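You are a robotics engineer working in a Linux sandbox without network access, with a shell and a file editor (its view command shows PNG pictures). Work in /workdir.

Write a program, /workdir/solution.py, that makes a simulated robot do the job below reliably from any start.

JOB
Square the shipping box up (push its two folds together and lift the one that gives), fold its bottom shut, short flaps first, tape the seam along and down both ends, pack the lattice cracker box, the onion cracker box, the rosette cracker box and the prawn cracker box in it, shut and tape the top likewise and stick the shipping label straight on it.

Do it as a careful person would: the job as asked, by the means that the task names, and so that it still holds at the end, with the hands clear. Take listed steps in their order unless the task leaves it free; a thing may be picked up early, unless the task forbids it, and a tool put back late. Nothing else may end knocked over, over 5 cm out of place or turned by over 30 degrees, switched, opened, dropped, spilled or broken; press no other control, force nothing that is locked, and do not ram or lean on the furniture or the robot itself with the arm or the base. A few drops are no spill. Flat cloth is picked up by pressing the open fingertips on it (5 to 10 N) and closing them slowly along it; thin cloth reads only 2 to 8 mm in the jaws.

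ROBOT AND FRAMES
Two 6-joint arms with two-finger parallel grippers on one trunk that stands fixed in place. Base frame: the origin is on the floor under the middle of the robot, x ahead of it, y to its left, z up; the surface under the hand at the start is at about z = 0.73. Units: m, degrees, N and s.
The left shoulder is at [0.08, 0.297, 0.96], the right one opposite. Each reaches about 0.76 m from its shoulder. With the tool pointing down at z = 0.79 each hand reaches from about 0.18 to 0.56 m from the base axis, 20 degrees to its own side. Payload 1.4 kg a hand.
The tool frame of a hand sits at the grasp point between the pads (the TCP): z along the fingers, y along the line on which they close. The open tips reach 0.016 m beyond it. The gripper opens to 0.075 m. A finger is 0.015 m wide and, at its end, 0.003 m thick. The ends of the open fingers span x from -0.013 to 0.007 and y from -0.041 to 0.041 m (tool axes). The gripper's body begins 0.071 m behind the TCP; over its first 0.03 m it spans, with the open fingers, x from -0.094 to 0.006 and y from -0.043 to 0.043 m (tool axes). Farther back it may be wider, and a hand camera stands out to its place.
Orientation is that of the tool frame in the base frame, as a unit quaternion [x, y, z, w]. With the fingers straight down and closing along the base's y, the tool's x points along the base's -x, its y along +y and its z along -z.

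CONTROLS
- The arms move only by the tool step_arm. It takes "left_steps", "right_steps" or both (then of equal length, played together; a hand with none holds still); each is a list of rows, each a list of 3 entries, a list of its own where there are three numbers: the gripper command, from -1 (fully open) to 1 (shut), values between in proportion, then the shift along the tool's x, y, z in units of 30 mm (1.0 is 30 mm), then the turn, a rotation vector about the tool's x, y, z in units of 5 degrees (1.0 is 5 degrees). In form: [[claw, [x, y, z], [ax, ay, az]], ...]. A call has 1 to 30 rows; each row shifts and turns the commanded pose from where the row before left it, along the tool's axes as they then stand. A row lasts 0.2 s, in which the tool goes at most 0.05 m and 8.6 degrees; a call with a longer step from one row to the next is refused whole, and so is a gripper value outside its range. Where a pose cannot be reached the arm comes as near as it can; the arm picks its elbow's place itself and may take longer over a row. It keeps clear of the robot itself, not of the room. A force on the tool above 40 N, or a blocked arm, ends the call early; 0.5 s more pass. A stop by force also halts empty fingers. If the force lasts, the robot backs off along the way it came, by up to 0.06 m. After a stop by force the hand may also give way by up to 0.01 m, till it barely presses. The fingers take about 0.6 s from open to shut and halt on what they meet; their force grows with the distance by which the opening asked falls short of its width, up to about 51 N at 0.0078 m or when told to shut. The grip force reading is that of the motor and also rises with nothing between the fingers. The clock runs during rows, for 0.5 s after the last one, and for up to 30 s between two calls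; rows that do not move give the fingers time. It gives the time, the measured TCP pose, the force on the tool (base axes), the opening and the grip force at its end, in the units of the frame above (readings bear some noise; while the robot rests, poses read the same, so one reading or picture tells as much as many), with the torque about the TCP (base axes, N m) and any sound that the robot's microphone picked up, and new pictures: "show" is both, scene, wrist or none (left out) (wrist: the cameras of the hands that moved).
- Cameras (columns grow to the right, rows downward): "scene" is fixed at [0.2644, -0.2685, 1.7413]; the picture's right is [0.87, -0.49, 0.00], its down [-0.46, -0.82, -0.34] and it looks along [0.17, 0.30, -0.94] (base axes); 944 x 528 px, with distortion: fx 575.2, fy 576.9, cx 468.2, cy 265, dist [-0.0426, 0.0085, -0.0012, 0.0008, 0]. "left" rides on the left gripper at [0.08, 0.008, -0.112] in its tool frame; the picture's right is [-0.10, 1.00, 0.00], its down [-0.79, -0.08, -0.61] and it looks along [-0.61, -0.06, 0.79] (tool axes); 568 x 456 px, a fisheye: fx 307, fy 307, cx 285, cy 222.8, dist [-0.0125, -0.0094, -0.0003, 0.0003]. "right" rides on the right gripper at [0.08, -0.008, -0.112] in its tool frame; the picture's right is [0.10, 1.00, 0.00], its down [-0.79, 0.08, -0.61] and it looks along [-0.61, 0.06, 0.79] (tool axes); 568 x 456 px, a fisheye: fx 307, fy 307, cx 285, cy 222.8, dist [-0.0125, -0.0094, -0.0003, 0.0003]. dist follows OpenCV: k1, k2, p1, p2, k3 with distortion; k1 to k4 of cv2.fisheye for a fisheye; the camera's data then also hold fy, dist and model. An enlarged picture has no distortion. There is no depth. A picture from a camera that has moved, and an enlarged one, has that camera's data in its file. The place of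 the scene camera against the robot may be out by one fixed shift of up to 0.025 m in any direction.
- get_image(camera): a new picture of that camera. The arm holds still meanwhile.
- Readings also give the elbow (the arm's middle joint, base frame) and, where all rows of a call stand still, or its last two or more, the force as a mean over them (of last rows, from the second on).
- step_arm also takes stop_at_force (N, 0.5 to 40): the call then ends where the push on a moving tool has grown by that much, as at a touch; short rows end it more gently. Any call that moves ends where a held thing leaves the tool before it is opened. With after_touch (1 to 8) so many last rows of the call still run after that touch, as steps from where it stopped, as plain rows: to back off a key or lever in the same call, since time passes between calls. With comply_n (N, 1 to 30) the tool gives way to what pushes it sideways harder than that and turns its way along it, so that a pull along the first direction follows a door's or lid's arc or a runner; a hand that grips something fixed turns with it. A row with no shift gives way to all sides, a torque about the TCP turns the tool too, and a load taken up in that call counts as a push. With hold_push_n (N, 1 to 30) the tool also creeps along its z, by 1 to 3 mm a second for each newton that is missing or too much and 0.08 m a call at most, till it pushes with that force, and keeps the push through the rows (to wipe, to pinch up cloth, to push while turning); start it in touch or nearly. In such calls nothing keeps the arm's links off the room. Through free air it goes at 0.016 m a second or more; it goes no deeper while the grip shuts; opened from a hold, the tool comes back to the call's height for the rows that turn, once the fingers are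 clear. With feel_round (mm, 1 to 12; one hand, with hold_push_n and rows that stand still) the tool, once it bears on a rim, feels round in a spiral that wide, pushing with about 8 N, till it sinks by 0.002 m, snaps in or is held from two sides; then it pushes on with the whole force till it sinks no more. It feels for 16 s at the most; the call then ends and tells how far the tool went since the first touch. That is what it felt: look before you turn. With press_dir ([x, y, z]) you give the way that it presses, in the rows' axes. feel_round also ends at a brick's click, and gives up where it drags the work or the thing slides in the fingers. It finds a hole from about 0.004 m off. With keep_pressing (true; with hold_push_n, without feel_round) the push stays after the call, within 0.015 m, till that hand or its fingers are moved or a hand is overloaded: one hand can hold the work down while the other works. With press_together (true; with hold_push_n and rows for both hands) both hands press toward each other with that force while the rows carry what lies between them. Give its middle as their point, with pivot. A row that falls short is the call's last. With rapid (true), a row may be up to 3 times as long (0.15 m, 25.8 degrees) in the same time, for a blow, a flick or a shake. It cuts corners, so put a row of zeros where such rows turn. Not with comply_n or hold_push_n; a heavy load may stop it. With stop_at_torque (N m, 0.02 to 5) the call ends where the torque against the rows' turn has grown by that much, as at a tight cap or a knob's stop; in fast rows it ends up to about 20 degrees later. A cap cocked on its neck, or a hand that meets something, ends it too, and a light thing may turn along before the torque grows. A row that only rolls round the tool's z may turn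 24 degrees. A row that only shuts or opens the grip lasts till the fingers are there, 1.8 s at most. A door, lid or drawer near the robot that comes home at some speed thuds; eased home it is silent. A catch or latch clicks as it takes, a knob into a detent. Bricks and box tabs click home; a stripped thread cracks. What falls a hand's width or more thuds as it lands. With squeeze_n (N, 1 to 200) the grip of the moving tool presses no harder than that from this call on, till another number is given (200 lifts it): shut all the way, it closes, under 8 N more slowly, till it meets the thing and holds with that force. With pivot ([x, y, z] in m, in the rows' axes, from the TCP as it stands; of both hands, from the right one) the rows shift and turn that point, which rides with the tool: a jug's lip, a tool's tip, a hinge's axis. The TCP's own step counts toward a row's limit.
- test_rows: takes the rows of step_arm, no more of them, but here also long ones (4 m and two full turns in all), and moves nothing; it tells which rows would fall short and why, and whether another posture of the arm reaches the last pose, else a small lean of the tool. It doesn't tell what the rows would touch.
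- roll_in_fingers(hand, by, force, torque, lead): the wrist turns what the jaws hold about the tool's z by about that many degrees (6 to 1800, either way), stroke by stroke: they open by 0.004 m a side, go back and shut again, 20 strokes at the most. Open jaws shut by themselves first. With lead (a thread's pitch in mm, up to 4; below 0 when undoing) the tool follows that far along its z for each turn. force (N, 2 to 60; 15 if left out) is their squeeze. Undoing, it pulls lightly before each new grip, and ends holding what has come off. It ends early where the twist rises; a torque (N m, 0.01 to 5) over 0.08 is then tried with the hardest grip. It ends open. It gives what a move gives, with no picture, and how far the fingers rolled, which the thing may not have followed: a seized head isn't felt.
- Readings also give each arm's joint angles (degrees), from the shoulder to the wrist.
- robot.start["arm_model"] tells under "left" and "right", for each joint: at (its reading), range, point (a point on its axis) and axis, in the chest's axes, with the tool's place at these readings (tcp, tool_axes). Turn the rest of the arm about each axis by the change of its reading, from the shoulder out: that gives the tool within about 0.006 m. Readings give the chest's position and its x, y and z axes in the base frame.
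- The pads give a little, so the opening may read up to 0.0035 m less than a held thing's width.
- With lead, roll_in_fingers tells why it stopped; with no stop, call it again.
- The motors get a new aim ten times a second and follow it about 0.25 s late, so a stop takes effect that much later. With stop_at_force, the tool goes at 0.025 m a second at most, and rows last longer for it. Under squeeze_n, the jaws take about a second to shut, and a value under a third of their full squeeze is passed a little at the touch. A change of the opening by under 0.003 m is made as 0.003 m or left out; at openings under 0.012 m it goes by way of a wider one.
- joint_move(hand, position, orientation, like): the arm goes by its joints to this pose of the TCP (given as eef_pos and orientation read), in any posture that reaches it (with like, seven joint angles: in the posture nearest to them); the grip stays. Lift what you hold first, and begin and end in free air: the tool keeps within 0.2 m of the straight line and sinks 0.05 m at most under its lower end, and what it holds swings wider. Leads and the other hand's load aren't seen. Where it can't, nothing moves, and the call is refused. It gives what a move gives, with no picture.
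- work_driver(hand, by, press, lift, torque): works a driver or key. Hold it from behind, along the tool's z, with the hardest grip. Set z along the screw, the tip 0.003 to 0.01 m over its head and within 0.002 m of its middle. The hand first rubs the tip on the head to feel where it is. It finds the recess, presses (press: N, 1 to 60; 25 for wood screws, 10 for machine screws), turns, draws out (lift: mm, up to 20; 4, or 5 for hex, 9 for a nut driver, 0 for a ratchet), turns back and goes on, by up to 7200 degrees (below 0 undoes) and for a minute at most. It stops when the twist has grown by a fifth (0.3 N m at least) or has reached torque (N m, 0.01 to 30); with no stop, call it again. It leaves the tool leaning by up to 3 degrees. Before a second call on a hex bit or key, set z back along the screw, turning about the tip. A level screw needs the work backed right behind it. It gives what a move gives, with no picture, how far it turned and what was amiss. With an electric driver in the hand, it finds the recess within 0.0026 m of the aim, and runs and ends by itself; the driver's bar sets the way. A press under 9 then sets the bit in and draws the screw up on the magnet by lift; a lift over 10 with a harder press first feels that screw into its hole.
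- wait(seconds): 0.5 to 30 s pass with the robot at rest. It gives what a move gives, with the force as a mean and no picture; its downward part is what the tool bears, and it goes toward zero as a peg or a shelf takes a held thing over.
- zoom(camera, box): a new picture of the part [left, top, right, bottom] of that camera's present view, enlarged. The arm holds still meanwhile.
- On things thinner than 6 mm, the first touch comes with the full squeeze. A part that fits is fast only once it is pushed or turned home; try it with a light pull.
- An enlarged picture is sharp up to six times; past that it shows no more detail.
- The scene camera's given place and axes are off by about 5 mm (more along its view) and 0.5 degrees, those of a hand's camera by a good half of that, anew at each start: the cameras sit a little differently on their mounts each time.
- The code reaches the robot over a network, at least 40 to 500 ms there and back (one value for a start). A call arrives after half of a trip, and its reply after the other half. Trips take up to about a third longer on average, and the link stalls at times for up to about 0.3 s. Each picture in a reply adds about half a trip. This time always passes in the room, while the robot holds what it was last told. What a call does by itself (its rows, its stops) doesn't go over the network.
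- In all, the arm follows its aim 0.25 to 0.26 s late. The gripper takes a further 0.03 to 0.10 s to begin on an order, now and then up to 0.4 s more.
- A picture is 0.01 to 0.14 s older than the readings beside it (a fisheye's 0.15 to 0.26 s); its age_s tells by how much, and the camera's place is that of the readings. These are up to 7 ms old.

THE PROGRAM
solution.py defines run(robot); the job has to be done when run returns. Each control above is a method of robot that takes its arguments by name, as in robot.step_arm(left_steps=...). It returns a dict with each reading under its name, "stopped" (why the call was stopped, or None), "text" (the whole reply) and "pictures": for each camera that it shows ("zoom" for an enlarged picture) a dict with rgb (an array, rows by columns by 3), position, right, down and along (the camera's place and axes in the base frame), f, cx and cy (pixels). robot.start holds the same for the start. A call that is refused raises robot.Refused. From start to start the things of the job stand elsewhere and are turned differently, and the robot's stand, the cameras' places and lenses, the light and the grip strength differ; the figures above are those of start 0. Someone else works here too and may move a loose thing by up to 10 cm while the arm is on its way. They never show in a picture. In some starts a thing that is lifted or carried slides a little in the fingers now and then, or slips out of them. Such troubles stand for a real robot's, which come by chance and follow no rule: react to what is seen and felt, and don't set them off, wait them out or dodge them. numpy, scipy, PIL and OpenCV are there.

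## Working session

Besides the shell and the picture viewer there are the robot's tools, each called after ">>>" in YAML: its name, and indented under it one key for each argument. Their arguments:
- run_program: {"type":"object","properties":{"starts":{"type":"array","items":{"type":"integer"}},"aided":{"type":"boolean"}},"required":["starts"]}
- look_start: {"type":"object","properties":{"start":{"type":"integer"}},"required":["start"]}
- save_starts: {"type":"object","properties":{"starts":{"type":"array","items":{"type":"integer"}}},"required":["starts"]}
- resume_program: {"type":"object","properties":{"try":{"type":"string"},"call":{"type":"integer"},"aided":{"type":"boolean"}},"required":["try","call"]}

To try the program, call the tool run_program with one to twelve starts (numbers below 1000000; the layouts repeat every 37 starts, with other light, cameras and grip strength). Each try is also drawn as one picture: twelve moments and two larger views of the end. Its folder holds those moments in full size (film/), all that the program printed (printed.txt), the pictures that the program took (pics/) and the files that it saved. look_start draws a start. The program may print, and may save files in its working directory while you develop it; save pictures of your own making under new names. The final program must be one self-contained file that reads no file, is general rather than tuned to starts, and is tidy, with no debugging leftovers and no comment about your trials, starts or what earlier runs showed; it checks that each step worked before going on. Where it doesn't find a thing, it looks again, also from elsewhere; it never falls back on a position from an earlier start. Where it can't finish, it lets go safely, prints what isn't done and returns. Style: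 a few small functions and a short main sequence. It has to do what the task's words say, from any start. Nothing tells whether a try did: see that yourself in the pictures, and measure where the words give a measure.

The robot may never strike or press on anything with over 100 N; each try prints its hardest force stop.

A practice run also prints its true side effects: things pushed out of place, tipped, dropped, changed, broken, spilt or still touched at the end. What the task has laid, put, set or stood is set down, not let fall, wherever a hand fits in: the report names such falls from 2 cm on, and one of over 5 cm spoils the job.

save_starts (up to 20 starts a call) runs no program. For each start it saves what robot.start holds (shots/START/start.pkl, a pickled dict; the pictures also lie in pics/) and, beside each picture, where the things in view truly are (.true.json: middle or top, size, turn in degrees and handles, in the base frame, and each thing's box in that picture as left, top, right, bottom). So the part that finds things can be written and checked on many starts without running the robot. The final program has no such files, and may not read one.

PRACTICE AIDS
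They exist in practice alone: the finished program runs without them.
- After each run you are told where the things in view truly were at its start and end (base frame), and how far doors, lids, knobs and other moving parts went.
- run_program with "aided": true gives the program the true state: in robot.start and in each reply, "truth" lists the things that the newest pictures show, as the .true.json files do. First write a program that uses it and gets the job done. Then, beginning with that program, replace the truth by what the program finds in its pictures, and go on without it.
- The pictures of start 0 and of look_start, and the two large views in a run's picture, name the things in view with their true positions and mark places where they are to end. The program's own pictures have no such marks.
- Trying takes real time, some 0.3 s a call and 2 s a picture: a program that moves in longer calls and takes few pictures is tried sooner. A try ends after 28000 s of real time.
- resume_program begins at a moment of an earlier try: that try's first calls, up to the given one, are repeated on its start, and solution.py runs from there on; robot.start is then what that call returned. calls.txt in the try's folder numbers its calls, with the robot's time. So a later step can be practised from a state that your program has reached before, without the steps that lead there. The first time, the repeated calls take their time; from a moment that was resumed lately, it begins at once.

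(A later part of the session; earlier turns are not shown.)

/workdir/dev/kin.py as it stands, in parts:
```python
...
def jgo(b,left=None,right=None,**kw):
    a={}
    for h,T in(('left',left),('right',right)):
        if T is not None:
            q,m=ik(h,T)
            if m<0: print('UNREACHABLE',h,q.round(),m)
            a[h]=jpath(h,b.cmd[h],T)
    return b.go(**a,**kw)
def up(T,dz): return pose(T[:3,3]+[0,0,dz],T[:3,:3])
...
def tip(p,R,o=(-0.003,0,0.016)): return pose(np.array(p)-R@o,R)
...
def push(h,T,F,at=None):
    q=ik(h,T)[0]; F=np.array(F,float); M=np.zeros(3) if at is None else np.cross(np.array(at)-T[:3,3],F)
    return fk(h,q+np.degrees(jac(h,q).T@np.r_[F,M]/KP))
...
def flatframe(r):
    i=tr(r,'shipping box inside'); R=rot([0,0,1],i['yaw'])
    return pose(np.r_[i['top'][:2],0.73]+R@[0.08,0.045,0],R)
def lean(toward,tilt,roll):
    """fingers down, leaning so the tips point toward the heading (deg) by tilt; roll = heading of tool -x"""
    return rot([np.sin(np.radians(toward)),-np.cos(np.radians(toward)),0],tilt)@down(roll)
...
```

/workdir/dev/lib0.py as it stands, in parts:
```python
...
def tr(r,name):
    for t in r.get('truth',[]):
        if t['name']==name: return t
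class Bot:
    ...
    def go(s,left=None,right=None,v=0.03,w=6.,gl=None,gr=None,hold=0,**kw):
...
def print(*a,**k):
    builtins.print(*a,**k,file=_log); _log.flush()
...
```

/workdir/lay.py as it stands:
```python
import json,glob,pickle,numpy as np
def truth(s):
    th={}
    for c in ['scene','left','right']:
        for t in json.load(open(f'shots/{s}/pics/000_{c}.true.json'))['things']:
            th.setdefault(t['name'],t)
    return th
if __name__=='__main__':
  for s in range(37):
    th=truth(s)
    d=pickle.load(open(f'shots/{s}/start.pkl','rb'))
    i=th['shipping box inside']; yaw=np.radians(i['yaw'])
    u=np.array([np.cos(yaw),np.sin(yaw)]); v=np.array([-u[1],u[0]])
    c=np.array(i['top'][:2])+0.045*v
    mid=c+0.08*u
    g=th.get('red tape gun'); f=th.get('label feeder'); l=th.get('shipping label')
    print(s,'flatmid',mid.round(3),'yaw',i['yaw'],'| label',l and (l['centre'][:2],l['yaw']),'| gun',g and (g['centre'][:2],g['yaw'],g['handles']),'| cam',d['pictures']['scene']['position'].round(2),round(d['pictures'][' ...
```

View /workdir/pics/a.png

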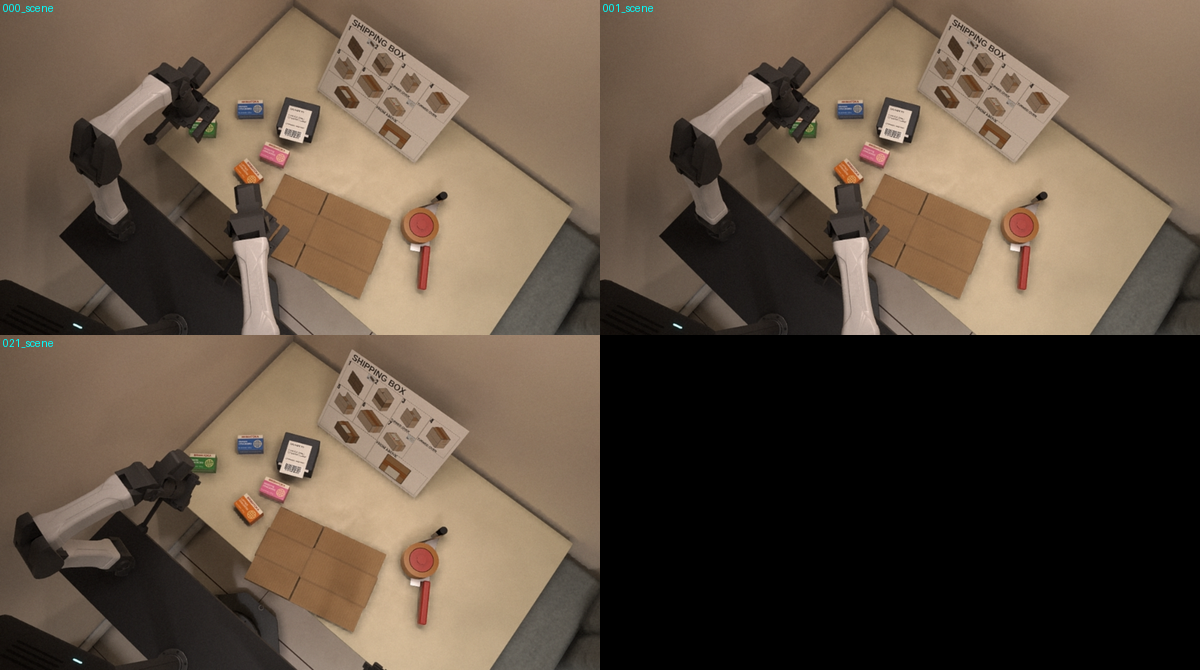

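```bash
cd /workdir; ls dev; cat dev/lib0.py
```

```text
calchk.py
cam.py
e1.py
e10.py
e11.py
e12.py
e13.py
e14.py
e15.py
e2.py
e3.py
e4.py
e5.py
e6.py
e7.py
e8.py
e9.py
gun.py
gunshape.py
kin.py
last.sh
lib0.py
mk.sh
mont.py
steps.py
import numpy as np, cv2, json, pickle
from scipy.spatial.transform import Rotation as Rot
from PIL import Image
np.set_printoptions(precision=4,suppress=True,linewidth=200)
def unit(v):
    v=np.asarray(v,float); return v/np.linalg.norm(v)
def rot(axis,deg): return Rot.from_rotvec(unit(axis)*np.radians(deg)).as_matrix()
def pose(p,R):
    T=np.eye(4); T[:3,:3]=R; T[:3,3]=p; return T
def frame(z,x):
    z=unit(z); y=unit(np.cross(z,x)); return np.array([np.cross(y,z),y,z]).T
def down(yaw=0,pitch=0):
    return rot([0,0,1],yaw)@rot([0,1,0],-pitch)@np.diag([-1.,1,-1])
def lerp(A,B,s):
    w=Rot.from_matrix(A[:3,:3].T@B[:3,:3]).as_rotvec()
    return pose(A[:3,3]*(1-s)+B[:3,3]*s,A[:3,:3]@Rot.from_rotvec(w*s).as_matrix())
def gap(A,B):
    return np.linalg.norm(A[:3,3]-B[:3,3]),np.degrees(Rot.from_matrix(A[:3,:3].T@B[:3,:3]).magnitude())
def measured(r,h): return pose(r[h+'_eef_pos'],Rot.from_quat(r[h+'_orientation']).as_matrix())
def tr(r,name):
    for t in r.get('truth',[]):
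        if t['name']==name: return t
class Bot:
    def __init__(s,robot,resume=None):
        s.robot=robot; s.r=robot.start; s.hist={}
        if resume:
            H=pickle.load(open(f'/workdir/runs/{resume}/cmds.pkl','rb')); s.hist=H
            t=max(k for k in H if k<=s.r['time']+1e-6); s.cmd,s.grip=H[t]; s.hist={k:v for k,v in H.items() if k<=t}
            s.cmd=dict(s.cmd); s.grip=dict(s.grip)
            s.sc=robot.get_image(camera='scene')['pictures']['scene']; return
        s.sc=robot.get_image(camera='scene')['pictures']['scene']
        s.cmd={h:measured(s.r,h) for h in('left','right')}
        s.grip={h:(-1. if s.r[h+'_grip_width']>0.07 else 1.) for h in('left','right')}
    def T(s,h): return measured(s.r,h)
    def go(s,left=None,right=None,v=0.03,w=6.,gl=None,gr=None,hold=0,**kw):
        paths={h:([p] if isinstance(p,np.ndarray) else list(p)) for h,p in(('left',left),('right',right)) if p is not None}
        for h,g in(('left',gl),('right',gr)):
            if g is not None:
                s.grip[h]=g
                if h not in paths: paths[h]=[s.cmd[h]]*max([1]+[len(p) for p in paths.values()])
        n=len(next(iter(paths.values()))); seq={h:[s.cmd[h]] for h in paths}
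        for i in range(n):
            m=1
            for h in paths:
                d,a=gap(seq[h][-1],paths[h][i]); m=max(m,int(np.ceil(d/v-1e-6)),int(np.ceil(a/w-1e-6)))
            for h in paths:
                A=seq[h][-1]; seq[h]+=[within(h,lerp(A,paths[h][i],(k+1)/m)) for k in range(m)]
        for h in paths: seq[h]+=[seq[h][-1]]*hold
        N=len(seq[h])-1
        for a in range(0,N,30):
            b=min(N,a+30); args={}
            for h in paths:
                rows=[]
                for k in range(a,b):
                    D=np.linalg.inv(seq[h][k])@seq[h][k+1]
                    rows.append([float(s.grip[h]),(D[:3,3]/0.03).tolist(),(np.degrees(Rot.from_matrix(D[:3,:3]).as_rotvec())/5).tolist()])
                args[h+'_steps']=rows
            k2=dict(kw)
            if b<N: k2.pop('show',None)
            s.r=s.robot.step_arm(**args,**k2)
            for h in paths: s.cmd[h]=seq[h][b]
            if s.r['stopped']:
                print('STOPPED',s.r['stopped'])
                for h in paths: s.cmd[h]=s.T(h)
                break
        s.hist[s.r['time']]=(dict(s.cmd),dict(s.grip)); pickle.dump(s.hist,open('cmds.pkl','wb'))
        if 'short' in s.r['text']: print('SHORT',[l for l in s.r['text'].split('\n') if 'short' in l])
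        return s.r
    def rep(s,tag=''):
        o=f'{tag} t={s.r["time"]} n={s.robot._n-1}'
        for h in('left','right'):
            T=s.T(h); e=(T[:3,3]-s.cmd[h][:3,3])*1000; a=np.degrees(Rot.from_matrix(T[:3,:3]@s.cmd[h][:3,:3].T).as_rotvec())
            o+=f'\n   {h[0]} p={T[:3,3].round(3)} e={e.round(1)} a={a.round(1)} F={s.r[h+"_contact_force"]} w={s.r[h+"_grip_width"]} q={np.round(s.r[h+"_joint angles"]).astype(int)[[0,1,3,4,5,6]]}'
        print(o)
import builtins
_log=open('log.txt','w') if __name__!='__main__' or True else None
def print(*a,**k):
    builtins.print(*a,**k,file=_log); _log.flush()
def camR(p): 
    u,_,v=np.linalg.svd(np.array([p['right'],p['down'],p['along']],float).T); return u@v
def project(p,P,R=None,t=None):
    R=camR(p) if R is None else R; t=np.array(p['position']) if t is None else t
    q=(np.atleast_2d(P)-t)@R
    f=p['f']; fy=p.get('fy',f); m=p.get('model')
    if m=='fisheye':
        r=np.hypot(q[:,0],q[:,1])+1e-12; th=np.arctan2(r,q[:,2]); k=p['dist']
        d=th*(1+k[0]*th**2+k[1]*th**4+k[2]*th**6+k[3]*th**8)
        x,y=q[:,0]/r*d,q[:,1]/r*d
    else:
        x,y=q[:,0]/q[:,2],q[:,1]/q[:,2]
        if m=='radial':
            k1,k2,p1,p2,k3=p['dist']; r2=x*x+y*y; s=1+k1*r2+k2*r2**2+k3*r2**3
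            x,y=x*s+2*p1*x*y+p2*(r2+2*x*x), y*s+p1*(r2+2*y*y)+2*p2*x*y
    return np.c_[p['cx']+f*x,p['cy']+fy*y]
def zoomat(b,P,rad,cam='scene'):
    p=b.sc if cam=='scene' else b.robot.get_image(camera=cam)['pictures'][cam]
    H,W=p['rgb'].shape[:2]
    u,v=project(p,P)[0]; k=rad*p['f']/np.linalg.norm(np.array(P)-p['position'])
    hh=min(k,H/2); ww=min(hh*W/H,W/2); u=np.clip(u,ww,W-ww); v=np.clip(v,hh,H-hh)
    r=b.robot.zoom(camera=cam,box=[int(u-ww),int(v-hh),int(u+ww),int(v+hh)])
    return r
```

```bash
cd /workdir; cat dev/kin.py dev/gun.py dev/steps.py; echo ------; cat dev/e12.py; echo -----; cat dev/e14.py; cat dev/mk.sh dev/last.sh
```

```text
LIM=np.array([[-148,148],[-88,118],[2,175],[-88,88],[2,178],[-118,118]],float)
SIDE={'left':1.,'right':-1.}
def fk(h,q,links=False):
    s=SIDE[h]; q=np.asarray(q,float)
    R=rot([0,0,1],-s*q[0]); p=np.array([0.06,0.3*s,0.96])+R@[0.02,0,0]; pts=[p]
    R=R@rot([0,1,0],q[1]); p=p+R@[0,0,0.264]; pts.append(p)
    R=R@rot([0,1,0],q[2]); p=p+R@[-0.06,0,0.245]; pts.append(p)
    R=R@rot([0,1,0],q[3]); p=p+R@[0,0,0.074]; pts.append(p)
    R=R@rot([1,0,0],-s*(q[4]-90))@rot([0,0,1],-s*q[5]); p=p+R@[0.044,0,0.1665]
    return (pose(p,R),pts) if links else pose(p,R)
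def ik(h,T):
    s=SIDE[h]; R=T[:3,:3]; W=T[:3,3]-R@[0.044,0,0.1665]-[0.06,0.3*s,0.96]
    az=np.degrees(np.arctan2(W[1],W[0])); A=rot([0,0,1],az); M=A.T@R
    ph=np.arctan2(M[0,2],M[2,2]); ph=ph+2*np.pi*(ph<-np.pi/4)
    yaw=np.degrees(np.arcsin(np.clip(-M[1,2],-1,1)))
    N=(rot([0,1,0],np.degrees(ph))@rot([1,0,0],yaw)).T@M
    roll=np.degrees(np.arctan2(N[1,0],N[0,0]))
    r=np.hypot(W[0],W[1])-0.02-0.074*np.sin(ph); z=W[2]-0.074*np.cos(ph)
    a,b=0.264,np.hypot(0.06,0.245); c=(r*r+z*z-a*a-b*b)/(2*a*b)
    e=np.arccos(np.clip(c,-1,1)); q2=np.degrees(np.arctan2(r,z)-np.arctan2(b*np.sin(e),a+b*np.cos(e)))
    q3=np.degrees(e+np.arctan2(0.06,0.245))
    q=np.array([-s*az,q2,q3,np.degrees(ph)-q2-q3,90-s*yaw,-s*roll])
    m=min((q-LIM[:,0]).min(),(LIM[:,1]-q).min(),np.degrees(e)-15 if c<1 else -15-100*(c-1))
    return q,m
def joints(r,h): return np.array(r[h+'_joint angles'])[[0,1,3,4,5,6]]
def jpath(h,A,B,n=8):
    qa,qb=ik(h,A)[0],ik(h,B)[0]
    return [fk(h,qa+(qb-qa)*(k+1)/n) for k in range(n-1)]+[B]
def jgo(b,left=None,right=None,**kw):
    a={}
    for h,T in(('left',left),('right',right)):
        if T is not None:
            q,m=ik(h,T)
            if m<0: print('UNREACHABLE',h,q.round(),m)
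            a[h]=jpath(h,b.cmd[h],T)
    return b.go(**a,**kw)
def up(T,dz): return pose(T[:3,3]+[0,0,dz],T[:3,:3])
def sh(T,d): return pose(T[:3,3]+d,T[:3,:3])
def tip(p,R,o=(-0.003,0,0.016)): return pose(np.array(p)-R@o,R)
def boxstate(r):
    o=[]
    for t in r.get('truth',[]):
        if t['name']=='shipping box': o.append(f"box {t['centre']} yaw {t['yaw']} tilt {t['tilt']}")
        elif 'now' in t: o.append(f"{''.join(w[0] for w in t['name'].split()[2:])}={t['now']}")
    return ' '.join(sorted(o))
KP=np.array([80,80,80,10,10,10.])
def jac(h,q):
    T=fk(h,q); J=np.zeros((6,6))
    for i in range(6):
        d=np.zeros(6); d[i]=0.01; U=fk(h,q+d)
        J[:3,i]=(U[:3,3]-T[:3,3])/np.radians(0.01); J[3:,i]=Rot.from_matrix(U[:3,:3]@T[:3,:3].T).as_rotvec()/np.radians(0.01)
    return J
def push(h,T,F,at=None):
    q=ik(h,T)[0]; F=np.array(F,float); M=np.zeros(3) if at is None else np.cross(np.array(at)-T[:3,3],F)
    return fk(h,q+np.degrees(jac(h,q).T@np.r_[F,M]/KP))
def dq(b,h):
    q=joints(b.r,h); d=ik(h,b.cmd[h])[0]-q
    tau=jac(h,q).T@np.r_[b.r[h+'_contact_force'],b.r[h+'_ft_torque']]
    print('   dq',h,d.round(1),'tau',tau.round(2),'kp',(-tau/np.radians(d)).round(0))
def flatframe(r):
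    i=tr(r,'shipping box inside'); R=rot([0,0,1],i['yaw'])
    return pose(np.r_[i['top'][:2],0.73]+R@[0.08,0.045,0],R)
def lean(toward,tilt,roll):
    """fingers down, leaning so the tips point toward the heading (deg) by tilt; roll = heading of tool -x"""
    return rot([np.sin(np.radians(toward)),-np.cos(np.radians(toward)),0],tilt)@down(roll)
def boxframe(r):
    t=tr(r,'shipping box'); return pose([t['centre'][0],t['centre'][1],0.73],rot([0,0,1],t['yaw']))
def boxstate(r):
    o={};s=''
    for t in r.get('truth',[]):
        if t['name']=='shipping box': s=f"box {t['centre']} yaw {t['yaw']} tilt {t['tilt']}"
        elif 'now' in t: o[''.join(w[0] for w in t['name'].split()[2:])]=t['now']
    w=o.get('lw',o.get('rw',180-o.get('bw',np.nan)))
    return f"{s} wall {w} bot(l,r,f,b) {[o.get(k+'bf') for k in 'lrfb']} top {[o.get(k+'tf') for k in 'lrfb']}"
def rep2(b,tag,hs=('left','right')):
    o=f'{tag} t={b.r["time"]}'
    for h in hs:
        T=b.T(h); o+=f' | {h[0]} {T[:3,3].round(3)} e={((T[:3,3]-b.cmd[h][:3,3])*1000).round().astype(int)} F={np.round(b.r[h+"_contact_force"]).astype(int)} w={b.r[h+"_grip_width"]*1000:.0f}'
    print(o+'\n     '+boxstate(b.r))
def sync(b,h,T):
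    q=ik(h,T)[0]
    b.r=b.robot.joint_move(hand=h,position=T[:3,3].tolist(),orientation=Rot.from_matrix(T[:3,:3]).as_quat().tolist(),like=[q[0],q[1],0,q[2],q[3],q[4],q[5]]); b.cmd[h]=T

def within(h,T):
    q,m=ik(h,T)
    if m>1: return T
    assert m>-12,('unreachable',h,q.round(),m)
    print('  clamp',h,q.round(),round(m))
    q[2]=max(q[2],30); return fk(h,np.clip(q,LIM[:,0]+1,LIM[:,1]-1))
def gap2grip(w): return 1-2*w/0.075
ROLLER=np.array([0.229,-0.036,0.0])
def gunframe(r):
    t=tr(r,'red tape gun'); R=rot([0,0,1],t['yaw'])
    return pose(np.r_[t['centre'][:2],0.759]+R@[-0.0934,-0.017,0],R)
def gunat(P,d,beta):
    """gun pose with roller centre at P, travelling along d, handle leading by beta"""
    d=unit(d); Z=np.array([0,0,1.]); c,s=np.cos(np.radians(beta)),np.sin(np.radians(beta))
    g=-Z*c-d*s; n=-d*c+Z*s; R=np.array([g,n,np.cross(g,n)]).T
    return pose(np.array(P)-R@ROLLER,R)
def hd(a): return np.array([np.cos(np.radians(a)),np.sin(np.radians(a)),0])
COM=np.array([0.11,0.005,0.0])
def pushes(h,T,loads):
    q=ik(h,T)[0]; W=np.zeros(6)
    for F,at in loads: W+=np.r_[F,np.cross(np.array(at)-T[:3,3],F)]
    return fk(h,q+np.degrees(jac(h,q).T@W/KP))
def guncmd(G,H,F=(0,0,0)):
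    return pushes('right',G@H,[([0,0,5.0],G[:3,:3]@COM+G[:3,3]),(np.array(F,float),G[:3,:3]@ROLLER+G[:3,3])])
def others(r):
    known=('shipping box','cracker','label','leaflet','card')
    return [{k:v for k,v in t.items() if k not in('size','box')} for t in r.get('truth',[]) if not any(k in t['name'] for k in known)]
def grep(b,H,tag):
    G=b.T('right')@np.linalg.inv(H); t=tr(b.r,'red tape gun')
    print(tag,'t',b.r['time'],'roller',(G[:3,:3]@ROLLER+G[:3,3]).round(3),'g',G[:3,0].round(2),'up',G[:3,2].round(2),'F',b.r['right_contact_force'],'w',b.r['right_grip_width'],t and (t['centre'],t['yaw'],t['tilt']),[o for o in others(b.r) if o['name']!='red tape gun'], b.r.get('sound',''))
Z=np.array([0,0,1.])
def fl(r,n):
    t=tr(r,'shipping box '+n+' flap'); return np.array(t['pivot']),unit(t['axis'])
def rep3(b,tag,hs=('left','right')):
    o=f'{tag} t={b.r["time"]}'
    for h in hs:
        T=b.T(h); o+=f' {h[0]}{T[:3,3].round(3)} F{np.round(b.r[h+"_contact_force"]).astype(int)}'
    s=boxstate(b.r).replace('None','-').replace('(l,r,f,b)','')
    import re; print(o,re.sub(r'(\d)\.\d(?=[,\] ])',r'\1',s))
def open_box(b):
    F=flatframe(b.robot.start); yaw=tr(b.robot.start,'shipping box inside')['yaw']
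    P=lambda *p: F[:3,:3]@p+F[:3,3]; V=lambda *p: F[:3,:3]@p
    RL=lean(yaw,20,yaw+90); RR=lean(yaw+180,20,yaw+90)
    L=tip(P(-0.205,0,0.001),RL); R=tip(P(0.205,0,0.001),RR)
    jgo(b,left=up(L,0.08),right=up(R,0.08),gl=1,gr=1)
    b.go(left=up(L,-0.004),right=up(R,-0.004),v=0.015)
    F[:3,3]-=V(0.012,0,0)
    L=tip(P(-0.193,0,0),RL); R=tip(P(0.192,0,0),RR)
    for f,z in[(0,0),(5,0),(10,0),(12,0.025),(22,0.025),(26,0.025),(30,0.025),(33,0.025)]:
        b.go(left=push('left',L,V(0.9*f,0,-7)),right=push('right',up(R,z),V(-f,0,0)),v=0.008,hold=2); rep3(b,f)
        if tr(b.r,'shipping box left wall') and tr(b.r,'shipping box left wall')['now']>6: break
    def arc(a,fu):
        t=np.radians(a); return push('right',tip(P(0.033+0.162*np.cos(t),0,0.162*np.sin(t)-0.012),RR),V(-fu,0,0))
    S=[(15,14),(25,12),(40,8),(60,5),(80,4)]
    b.go(left=[push('left',L,V(0.9*f,0,-5)) for a,f in S],right=[arc(a,f) for a,f in S],v=0.015); rep3(b,'open')
    b.go(right=[arc(a,0) for a in(60,45,30)],v=0.02)
    b.go(right=sh(b.cmd['right'],V(0.03,0,0.05)),left=sh(L,V(-0.02,0,0.1)),v=0.015)
    jgo(b,left=pose([0.3,0.25,0.97],down(0,20)),right=pose([0.25,-0.4,0.97],down(0,20)))
    look(b); rep3(b,'rest'); assert tr(b.r,'shipping box left wall')['now']>12
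def margin(h,Ts): return min(ik(h,T)[1] for T in Ts)
def flapframe(p,ex,ez): return pose(p,frame(ez,ex))

def look(b,cam='scene'):
    r=b.robot.get_image(camera=cam); b.r=dict(b.r); b.r['truth']=r.get('truth',[]); return r['pictures'][cam]
------
def fl(r,n):
    t=tr(r,'shipping box '+n+' flap'); return np.array(t['pivot']),np.array(t['axis'])
def run(robot):
    b=Bot(robot); F=flatframe(robot.start); yaw=tr(robot.start,'shipping box inside')['yaw']
    P=lambda *p: F[:3,:3]@p+F[:3,3]; V=lambda *p: F[:3,:3]@p
    RL=lambda l: lean(yaw,l,yaw+90); RR=lean(yaw+180,22,yaw)
    o=(0.006,0,0.016); ol=(-0.003,0,0.016)
    L=tip(P(-0.205,0,0.001),RL(38),ol); R=tip(P(0.205,0,0.001),RR,o)
    jgo(b,left=up(L,0.08),right=up(R,0.08),gl=1,gr=-1)
    b.go(left=up(L,-0.004),right=up(R,-0.004),v=0.015); rep2(b,'down')
    L=lambda l: tip(P(-0.192,0,0),RL(l),ol); R=tip(P(0.19,0,0),RR,o)
    for f,z in[(4,0),(10,0),(12,0.025),(22,0.025),(26,0.025),(30,0.025),(33,0.025)]:
        b.go(left=push('left',L(38),V(f,0,-2)),right=push('right',up(R,z),V(-f,0,0)),v=0.008,hold=2); rep2(b,f)
        if tr(b.r,'shipping box left wall') and tr(b.r,'shipping box left wall')['now']>6: break
    def arc(a,fu):
        t=np.radians(a); return push('right',tip(P(0.03+0.162*np.cos(t),0,0.162*np.sin(t)-0.012),RR,o),V(-fu,0,0))
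    for a,f,l in[(15,14,38),(25,8,38),(40,5,42),(60,4,48),(80,4,52),(95,4,55),(108,4,55)]:
        b.go(left=push('left',L(l),V(f,0,-2)),right=arc(a,f),v=0.015); rep2(b,a)
    zoomat(b,P(0,0,0),0.2)
    b.go(right=[arc(a,0) for a in(90,70,50,35)],v=0.02); rep2(b,'back')
    b.go(right=sh(b.cmd['right'],V(0.04,0,0.05)),left=sh(L(45),V(-0.03,0,0.1)),v=0.015); rep2(b,'rel')
    jgo(b,left=pose([0.3,0.25,0.97],down(0,20)),right=pose([0.25,-0.4,0.97],down(0,20)))
    r=zoomat(b,P(0,0,0),0.2); print(boxstate(r)); print(fl(r,'back bottom'))
-----
def run(robot):
    b=Bot(robot); open_box(b); h='left'
    p,u=fl(b.r,'back bottom'); u=unit([u[0],u[1],0]); v=np.cross(Z,u)
    C=[]
    for psi in(20,30,40):
      for g in(25,35,45):
        HE=pose([0.0,0,-0.05],rot([0,1,0],-psi)); c=np.radians(g)
        T=flapframe(p-0.02*u,-u,v*np.cos(c)-Z*np.sin(c))@HE
        E1=flapframe(p+0.12*Z-0.02*u,-u,v*np.cos(1.2)-Z*np.sin(1.2)); E2=flapframe([0.40,-0.04,0.935],[-1,0,0],[0,-0.2,-1])
        Ts=[sh(T,-0.07*v),T,E1@HE,E2@HE]; C.append((margin(h,Ts),psi,g,Ts))
    m,psi,g,Ts=max(C,key=lambda c:c[0]); print(m,psi,g,[ik(h,T)[0].round() for T in Ts])
    jgo(b,left=Ts[0],gl=-1); b.go(left=up(Ts[1],-0.012),v=0.015,show='both'); rep3(b,'at',[h])
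    b.go(left=Ts[1],gl=1,hold=3,show='both'); rep3(b,'grip',[h]); print(b.r['left_grip_width'])
    b.go(left=Ts[2],v=0.015,w=4,show='scene'); rep3(b,'up',[h])
    b.go(left=Ts[3],v=0.015,w=5); rep3(b,'turned',[h])
    b.go(left=up(Ts[3],-0.025),v=0.01,show='both'); rep3(b,'down',[h])
    for n in('back','front','left','right'):
        try: print(n,fl(b.r,n+' bottom'))
        except: pass
#!/bin/bash
# usage: mk.sh lib exp
cd /workdir; cat "$@" > solution.py; python3 -c "import ast;ast.parse(open('solution.py').read())"
#!/bin/bash
# last.sh [n pics] [cols] [width] [pattern]: log + montage of the latest run
cd /workdir; d=$(ls -d runs/* | tail -1); echo $d; cut -c1-${W:-200} $d/log.txt | tail -${L:-70}; grep -i -A6 "traceback" $d/printed.txt | head -20
python3 dev/mont.py pics/a.png ${2:-3} ${3:-520} $(ls $d/pics/*${4:-}.png | tail -${1:-3})
```

View /workdir/start0/pics/000_scene.png

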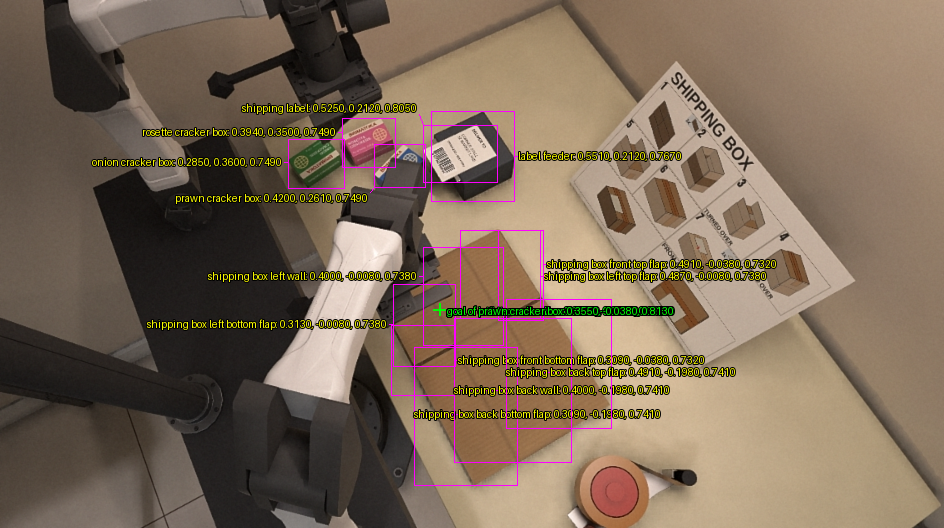

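```bash
cd /workdir; cat runs/022_start4/log.txt | cut -c1-220; echo; cat runs/017_start25/log.txt | cut -c1-200; cat runs/017_start25/calls.txt | cut -c1-100 | tail -25
```

```text
0 t=7.5 l[0.378 0.07  0.741] F[0 0 6] r[ 0.488 -0.334  0.749] F[ 4 -3  3] box [0.415, -0.058, 0.732] yaw -75 tilt 0 wall 2 bot [0, -, 0, 0] top [0, -, 0, 0]
5 t=9.3 l[0.378 0.069 0.742] F[-2  5  4] r[ 0.479 -0.304  0.75 ] F[ 0 -3  2] box [0.411, -0.041, 0.732] yaw -75 tilt 0 wall 2 bot [0, -, 0, 0] top [0, -, 0, 0]
10 t=11.1 l[0.379 0.068 0.742] F[-3  9  5] r[ 0.479 -0.303  0.751] F[ 0 -6  1] box [0.411, -0.04, 0.732] yaw -75 tilt 0 wall 2 bot [0, -, 0, 0] top [0, -, 0, 0]
12 t=12.9 l[0.38  0.068 0.742] F[-3 10  6] r[ 0.477 -0.303  0.764] F[ 3 -9 -1] box [0.41, -0.041, 0.735] yaw -76 tilt 2 wall 2 bot [0, -, 0, 0] top [0, -, 0, 0]
22 t=15.5 l[0.381 0.066 0.743] F[-5 18  6] r[ 0.476 -0.3    0.767] F[  5 -17   0] box [0.41, -0.04, 0.736] yaw -76 tilt 2 wall 2 bot [0, -, 0, 0] top [0, -, 0, 0]
26 t=17.1 l[0.382 0.066 0.743] F[-5 21  4] r[ 0.476 -0.299  0.769] F[  7 -21  -1] box [0.41, -0.04, 0.737] yaw -75 tilt 2 wall 2 bot [0, -, 0, 0] top [0, -, 0, 0]
30 t=18.7 l[0.382 0.065 0.743] F[-7 24  5] r[ 0.476 -0.298  0.771] F[  8 -24   0] box [0.411, -0.04, 0.737] yaw -75 tilt 3 wall 2 bot [0, -, 0, 0] top [0, -, 0, 0]
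33 t=20.3 l[0.382 0.064 0.744] F[-6 27  6] r[ 0.476 -0.297  0.772] F[  8 -27   1] box [0.411, -0.04, 0.737] yaw -75 tilt 3 wall 2 bot [0, -, 0, 0] top [0, -, 0, 0]
open t=24.7 l[0.379 0.07  0.742] F[-2  4  5] r[ 0.499 -0.255  0.903] F[  6 -17   7] box [0.419, -0.027, 0.778] yaw -69 tilt 25 wall 2 bot [0, -, 0, 0] top [0, -, 0, 0]
rest t=33.3 l[0.303 0.247 0.971] F[0 0 0] r[ 0.252 -0.399  0.969] F[1 0 1] box [0.41, -0.042, 0.732] yaw -76 tilt 0 wall 2 bot [0, -, 0, 0] top [0, -, -0, 0]

down t=8.2 | l [0.502 0.057 0.749] e=[3 1 9] F=[-1  0  1] w=0 | r [ 0.458 -0.375  0.747] e=[ 1 -1  8] F=[ 0 -1  4] w=75
     box [0.487, -0.078, 0.732] yaw -96.0 tilt 0 wall 2.0 bot(l,r,f,b) [0.0, None, 0.0, 0.0] top [0.0, None, 0.0, 0.0]
4 t=10.4 | l [0.497 0.038 0.749] e=[6 8 8] F=[-2  4  2] w=0 | r [ 0.458 -0.355  0.748] e=[  2 -14   1] F=[ 1 -4  1] w=75
     box [0.488, -0.078, 0.732] yaw -96.0 tilt 0 wall 2.0 bot(l,r,f,b) [0.0, None, 0.0, 0.0] top [0.0, None, 0.0, 0.0]
10 t=12.5 | l [0.496 0.035 0.749] e=[13 31 -3] F=[-1  8  3] w=0 | r [ 0.458 -0.353  0.748] e=[  7 -36  -7] F=[  0 -10   1] w=75
     box [0.488, -0.077, 0.732] yaw -96.0 tilt 0 wall 2.0 bot(l,r,f,b) [0.0, None, 0.0, 0.0] top [0.0, None, 0.0, 0.0]
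12 t=14.5 | l [0.496 0.034 0.749] e=[16 39 -7] F=[-2 10  3] w=0 | r [ 0.457 -0.351  0.765] e=[  7 -43 -17] F=[  0 -11  -1] w=75
     box [0.488, -0.077, 0.736] yaw -96.0 tilt 2 wall 2.0 bot(l,r,f,b) [0.0, None, 0.0, 0.0] top [0.0, None, 0.0, 0.0]
22 t=17.0 | l [0.495 0.031 0.75 ] e=[ 32  74 -26] F=[ 0 19  3] w=0 | r [ 0.456 -0.347  0.77 ] e=[ 14 -76 -28] F=[ -3 -19   1] w=75
     box [0.488, -0.077, 0.732] yaw -96.0 tilt 0 wall 9.3 bot(l,r,f,b) [0.0, None, 0.0, 0.0] top [0.0, None, 0.0, 0.0]
15 t=18.4 | l [0.496 0.034 0.75 ] e=[ 19  46 -10] F=[ 4 10  3] w=0 | r [ 0.456 -0.348  0.772] e=[  7 -51 -19] F=[ -1 -14   0] w=75
     box [0.488, -0.077, 0.732] yaw -96.0 tilt 0 wall 10.1 bot(l,r,f,b) [0.0, None, 0.0, 0.0] top [0.0, None, 0.0, 0.0]
25 t=19.7 | l [0.496 0.036 0.75 ] e=[10 24  2] F=[3 6 3] w=0 | r [ 0.458 -0.347  0.795] e=[  3 -35 -14] F=[-3 -9  0] w=75
     box [0.487, -0.077, 0.738] yaw -97.0 tilt 3 wall 10.6 bot(l,r,f,b) [0.0, None, 0.0, 0.0] top [0.0, None, 0.0, 0.0]
40 t=21.1 | l [0.498 0.042 0.748] e=[ 8 15  7] F=[2 4 3] w=0 | r [ 0.464 -0.336  0.829] e=[  4 -34 -12] F=[-1 -8  1] w=75
     box [0.486, -0.073, 0.747] yaw -99.0 tilt 8 wall 10.8 bot(l,r,f,b) [0.0, None, 0.1, 0.0] top [0.0, None, 0.1, 0.0]
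60 t=22.8 | l [0.498 0.044 0.748] e=[ 8 11 10] F=[2 4 5] w=0 | r [ 0.471 -0.288  0.871] e=[  5 -24  -5] F=[ 0 -6  2] w=75
     box [0.487, -0.074, 0.732] yaw -99.0 tilt 0 wall 51.7 bot(l,r,f,b) [0.0, None, 0.1, 0.0] top [0.0, None, 0.1, 0.3]
80 t=24.4 | l [0.5   0.044 0.747] e=[10  9 11] F=[1 3 3] w=0 | r [ 0.478 -0.222  0.902] e=[  7 -10   6] F=[ 2 -3  4] w=75
     box [0.488, -0.076, 0.733] yaw -101.0 tilt 1 wall 79.9 bot(l,r,f,b) [0.0, None, 0.1, 0.0] top [0.0, None, 0.1, 0.3]
95 t=25.8 | l [0.5   0.044 0.746] e=[10  9 12] F=[-3  4  4] w=0 | r [ 0.482 -0.174  0.905] e=[ 6 -5  6] F=[-2 -2  1] w=75
     box [0.487, -0.076, 0.734] yaw -102.0 tilt 1 wall 98.0 bot(l,r,f,b) [0.0, None, 0.6, 0.0] top [0.0, None, 0.1, 0.3]
108 t=27.3 | l [0.5   0.044 0.746] e=[10  9 12] F=[-1  3  2] w=0 | r [ 0.484 -0.138  0.9  ] e=[ 4 -4  8] F=[ 0 -3  2] w=75
     box [0.485, -0.076, 0.734] yaw -102.0 tilt 1 wall 110.1 bot(l,r,f,b) [0.0, None, 0.6, 0.0] top [0.0, None, 0.1, 0.3]
back t=31.2 | l [0.5   0.043 0.746] e=[10  8 12] F=[-1  1  2] w=0 | r [ 0.462 -0.331  0.831] e=[1 1 8] F=[1 0 0] w=75
     box [0.485, -0.077, 0.732] yaw -100.0 tilt 0 wall 32.0 bot(l,r,f,b) [0.0, -0.0, 0.6, None] top [0.0, -0.0, None, 0.3]
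rel t=33.6 | l [0.498 0.072 0.831] e=[ -3  -3 -10] F=[ 1  0 -2] w=0 | r [ 0.454 -0.367  0.866] e=[-3  5 -7] F=[-1  0 -2] w=75
     box [0.485, -0.077, 0.732] yaw -100.0 tilt 0 wall 32.0 bot(l,r,f,b) [0.0, -0.0, 0.6, None] top [0.0, -0.0, None, 0.3]
box [0.485, -0.077, 0.732] yaw -100.0 tilt 0 wall 32.0 bot(l,r,f,b) [0.0, None, 0.6, 0.0] top [None, None, None, 0.3]
(array([ 0.412, -0.202,  0.82 ]), array([-0.17, -0.99,  0.  ]))
1 0.3 s get_image
2 6.2 s step_arm
3 8.2 s step_arm
4 10.4 s step_arm
5 12.5 s step_arm
6 14.5 s step_arm
7 17.0 s step_arm
8 18.4 s step_arm
9 19.7 s step_arm
10 21.1 s step_arm
11 22.8 s step_arm
12 24.4 s step_arm
13 25.8 s step_arm
14 27.3 s step_arm
15 27.6 s zoom
16 31.2 s step_arm
17 33.6 s step_arm
18 39.3 s step_arm
19 39.6 s zoom
```

```bash
cd /workdir
cat > dev/e16.py <<'EOF'
def wall(b):
    for n in('left wall','right wall'):
        t=tr(b.r,'shipping box '+n)
        if t: return t['now']
    t=tr(b.r,'shipping box back wall'); return t['now']
def run(robot):
    b=Bot(robot); F=flatframe(robot.start); yaw=tr(robot.start,'shipping box inside')['yaw']
    P=lambda *p: F[:3,:3]@p+F[:3,3]; V=lambda *p: F[:3,:3]@p
    RL=lean(yaw,30,yaw+90); RR=lambda l: lean(yaw+180,l,yaw); o=(0.006,0,0.016)
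    L=tip(P(-0.205,0,0.001),RL); R=tip(P(0.205,0,0.001),RR(12),o)
    jgo(b,left=up(L,0.08),right=up(R,0.08),gl=1,gr=-1)
    b.go(left=up(L,-0.004),right=up(R,-0.004),v=0.015)
    F[:3,3]-=V(0.012,0,0)
    L=tip(P(-0.193,0,0),RL); R=lambda l,z: tip(P(0.19,0,z),RR(l),o)
    S=[(0,12,0),(6,12,0),(12,12,0.015)]
    for k,f in enumerate((16,22,28,33)): S+=[(f,l,0.015) for l in (12,6,0,-6)[::(-1)**k]]
    for f,l,z in S:
        b.go(left=push('left',L,V(0.9*f,0,-7)),right=push('right',R(l,z),V(-f,0,0)),v=0.008,w=2)
        T=b.T('right'); zz=F[:3,:3].T@T[:3,2]; zl=F[:3,:3].T@b.T('left')[:3,2]
        s=f"f{f} l{l} lean {np.degrees(np.arctan2(-zz[0],-zz[2])):.0f} L{np.degrees(np.arctan2(zl[0],-zl[2])):.0f} z {T[2,3]:.3f} F {(F[:3,:3].T@b.r['right_contact_force']).round()} wall {wall(b)} tilt {tr(b.r,'shipping box')['tilt']}"
        print(s)
        if wall(b)>4: break
EOF
dev/mk.sh dev/lib0.py dev/kin.py dev/gun.py dev/steps.py dev/e16.py
python3 - <<'EOF'
from lay import truth
for t in truth(0):
    if 'wall' in t['name'] : print(t)
EOF
```

```text
Traceback (most recent call last):
  File "<stdin>", line 3, in <module>
TypeError: string indices must be integers, not 'str'
```

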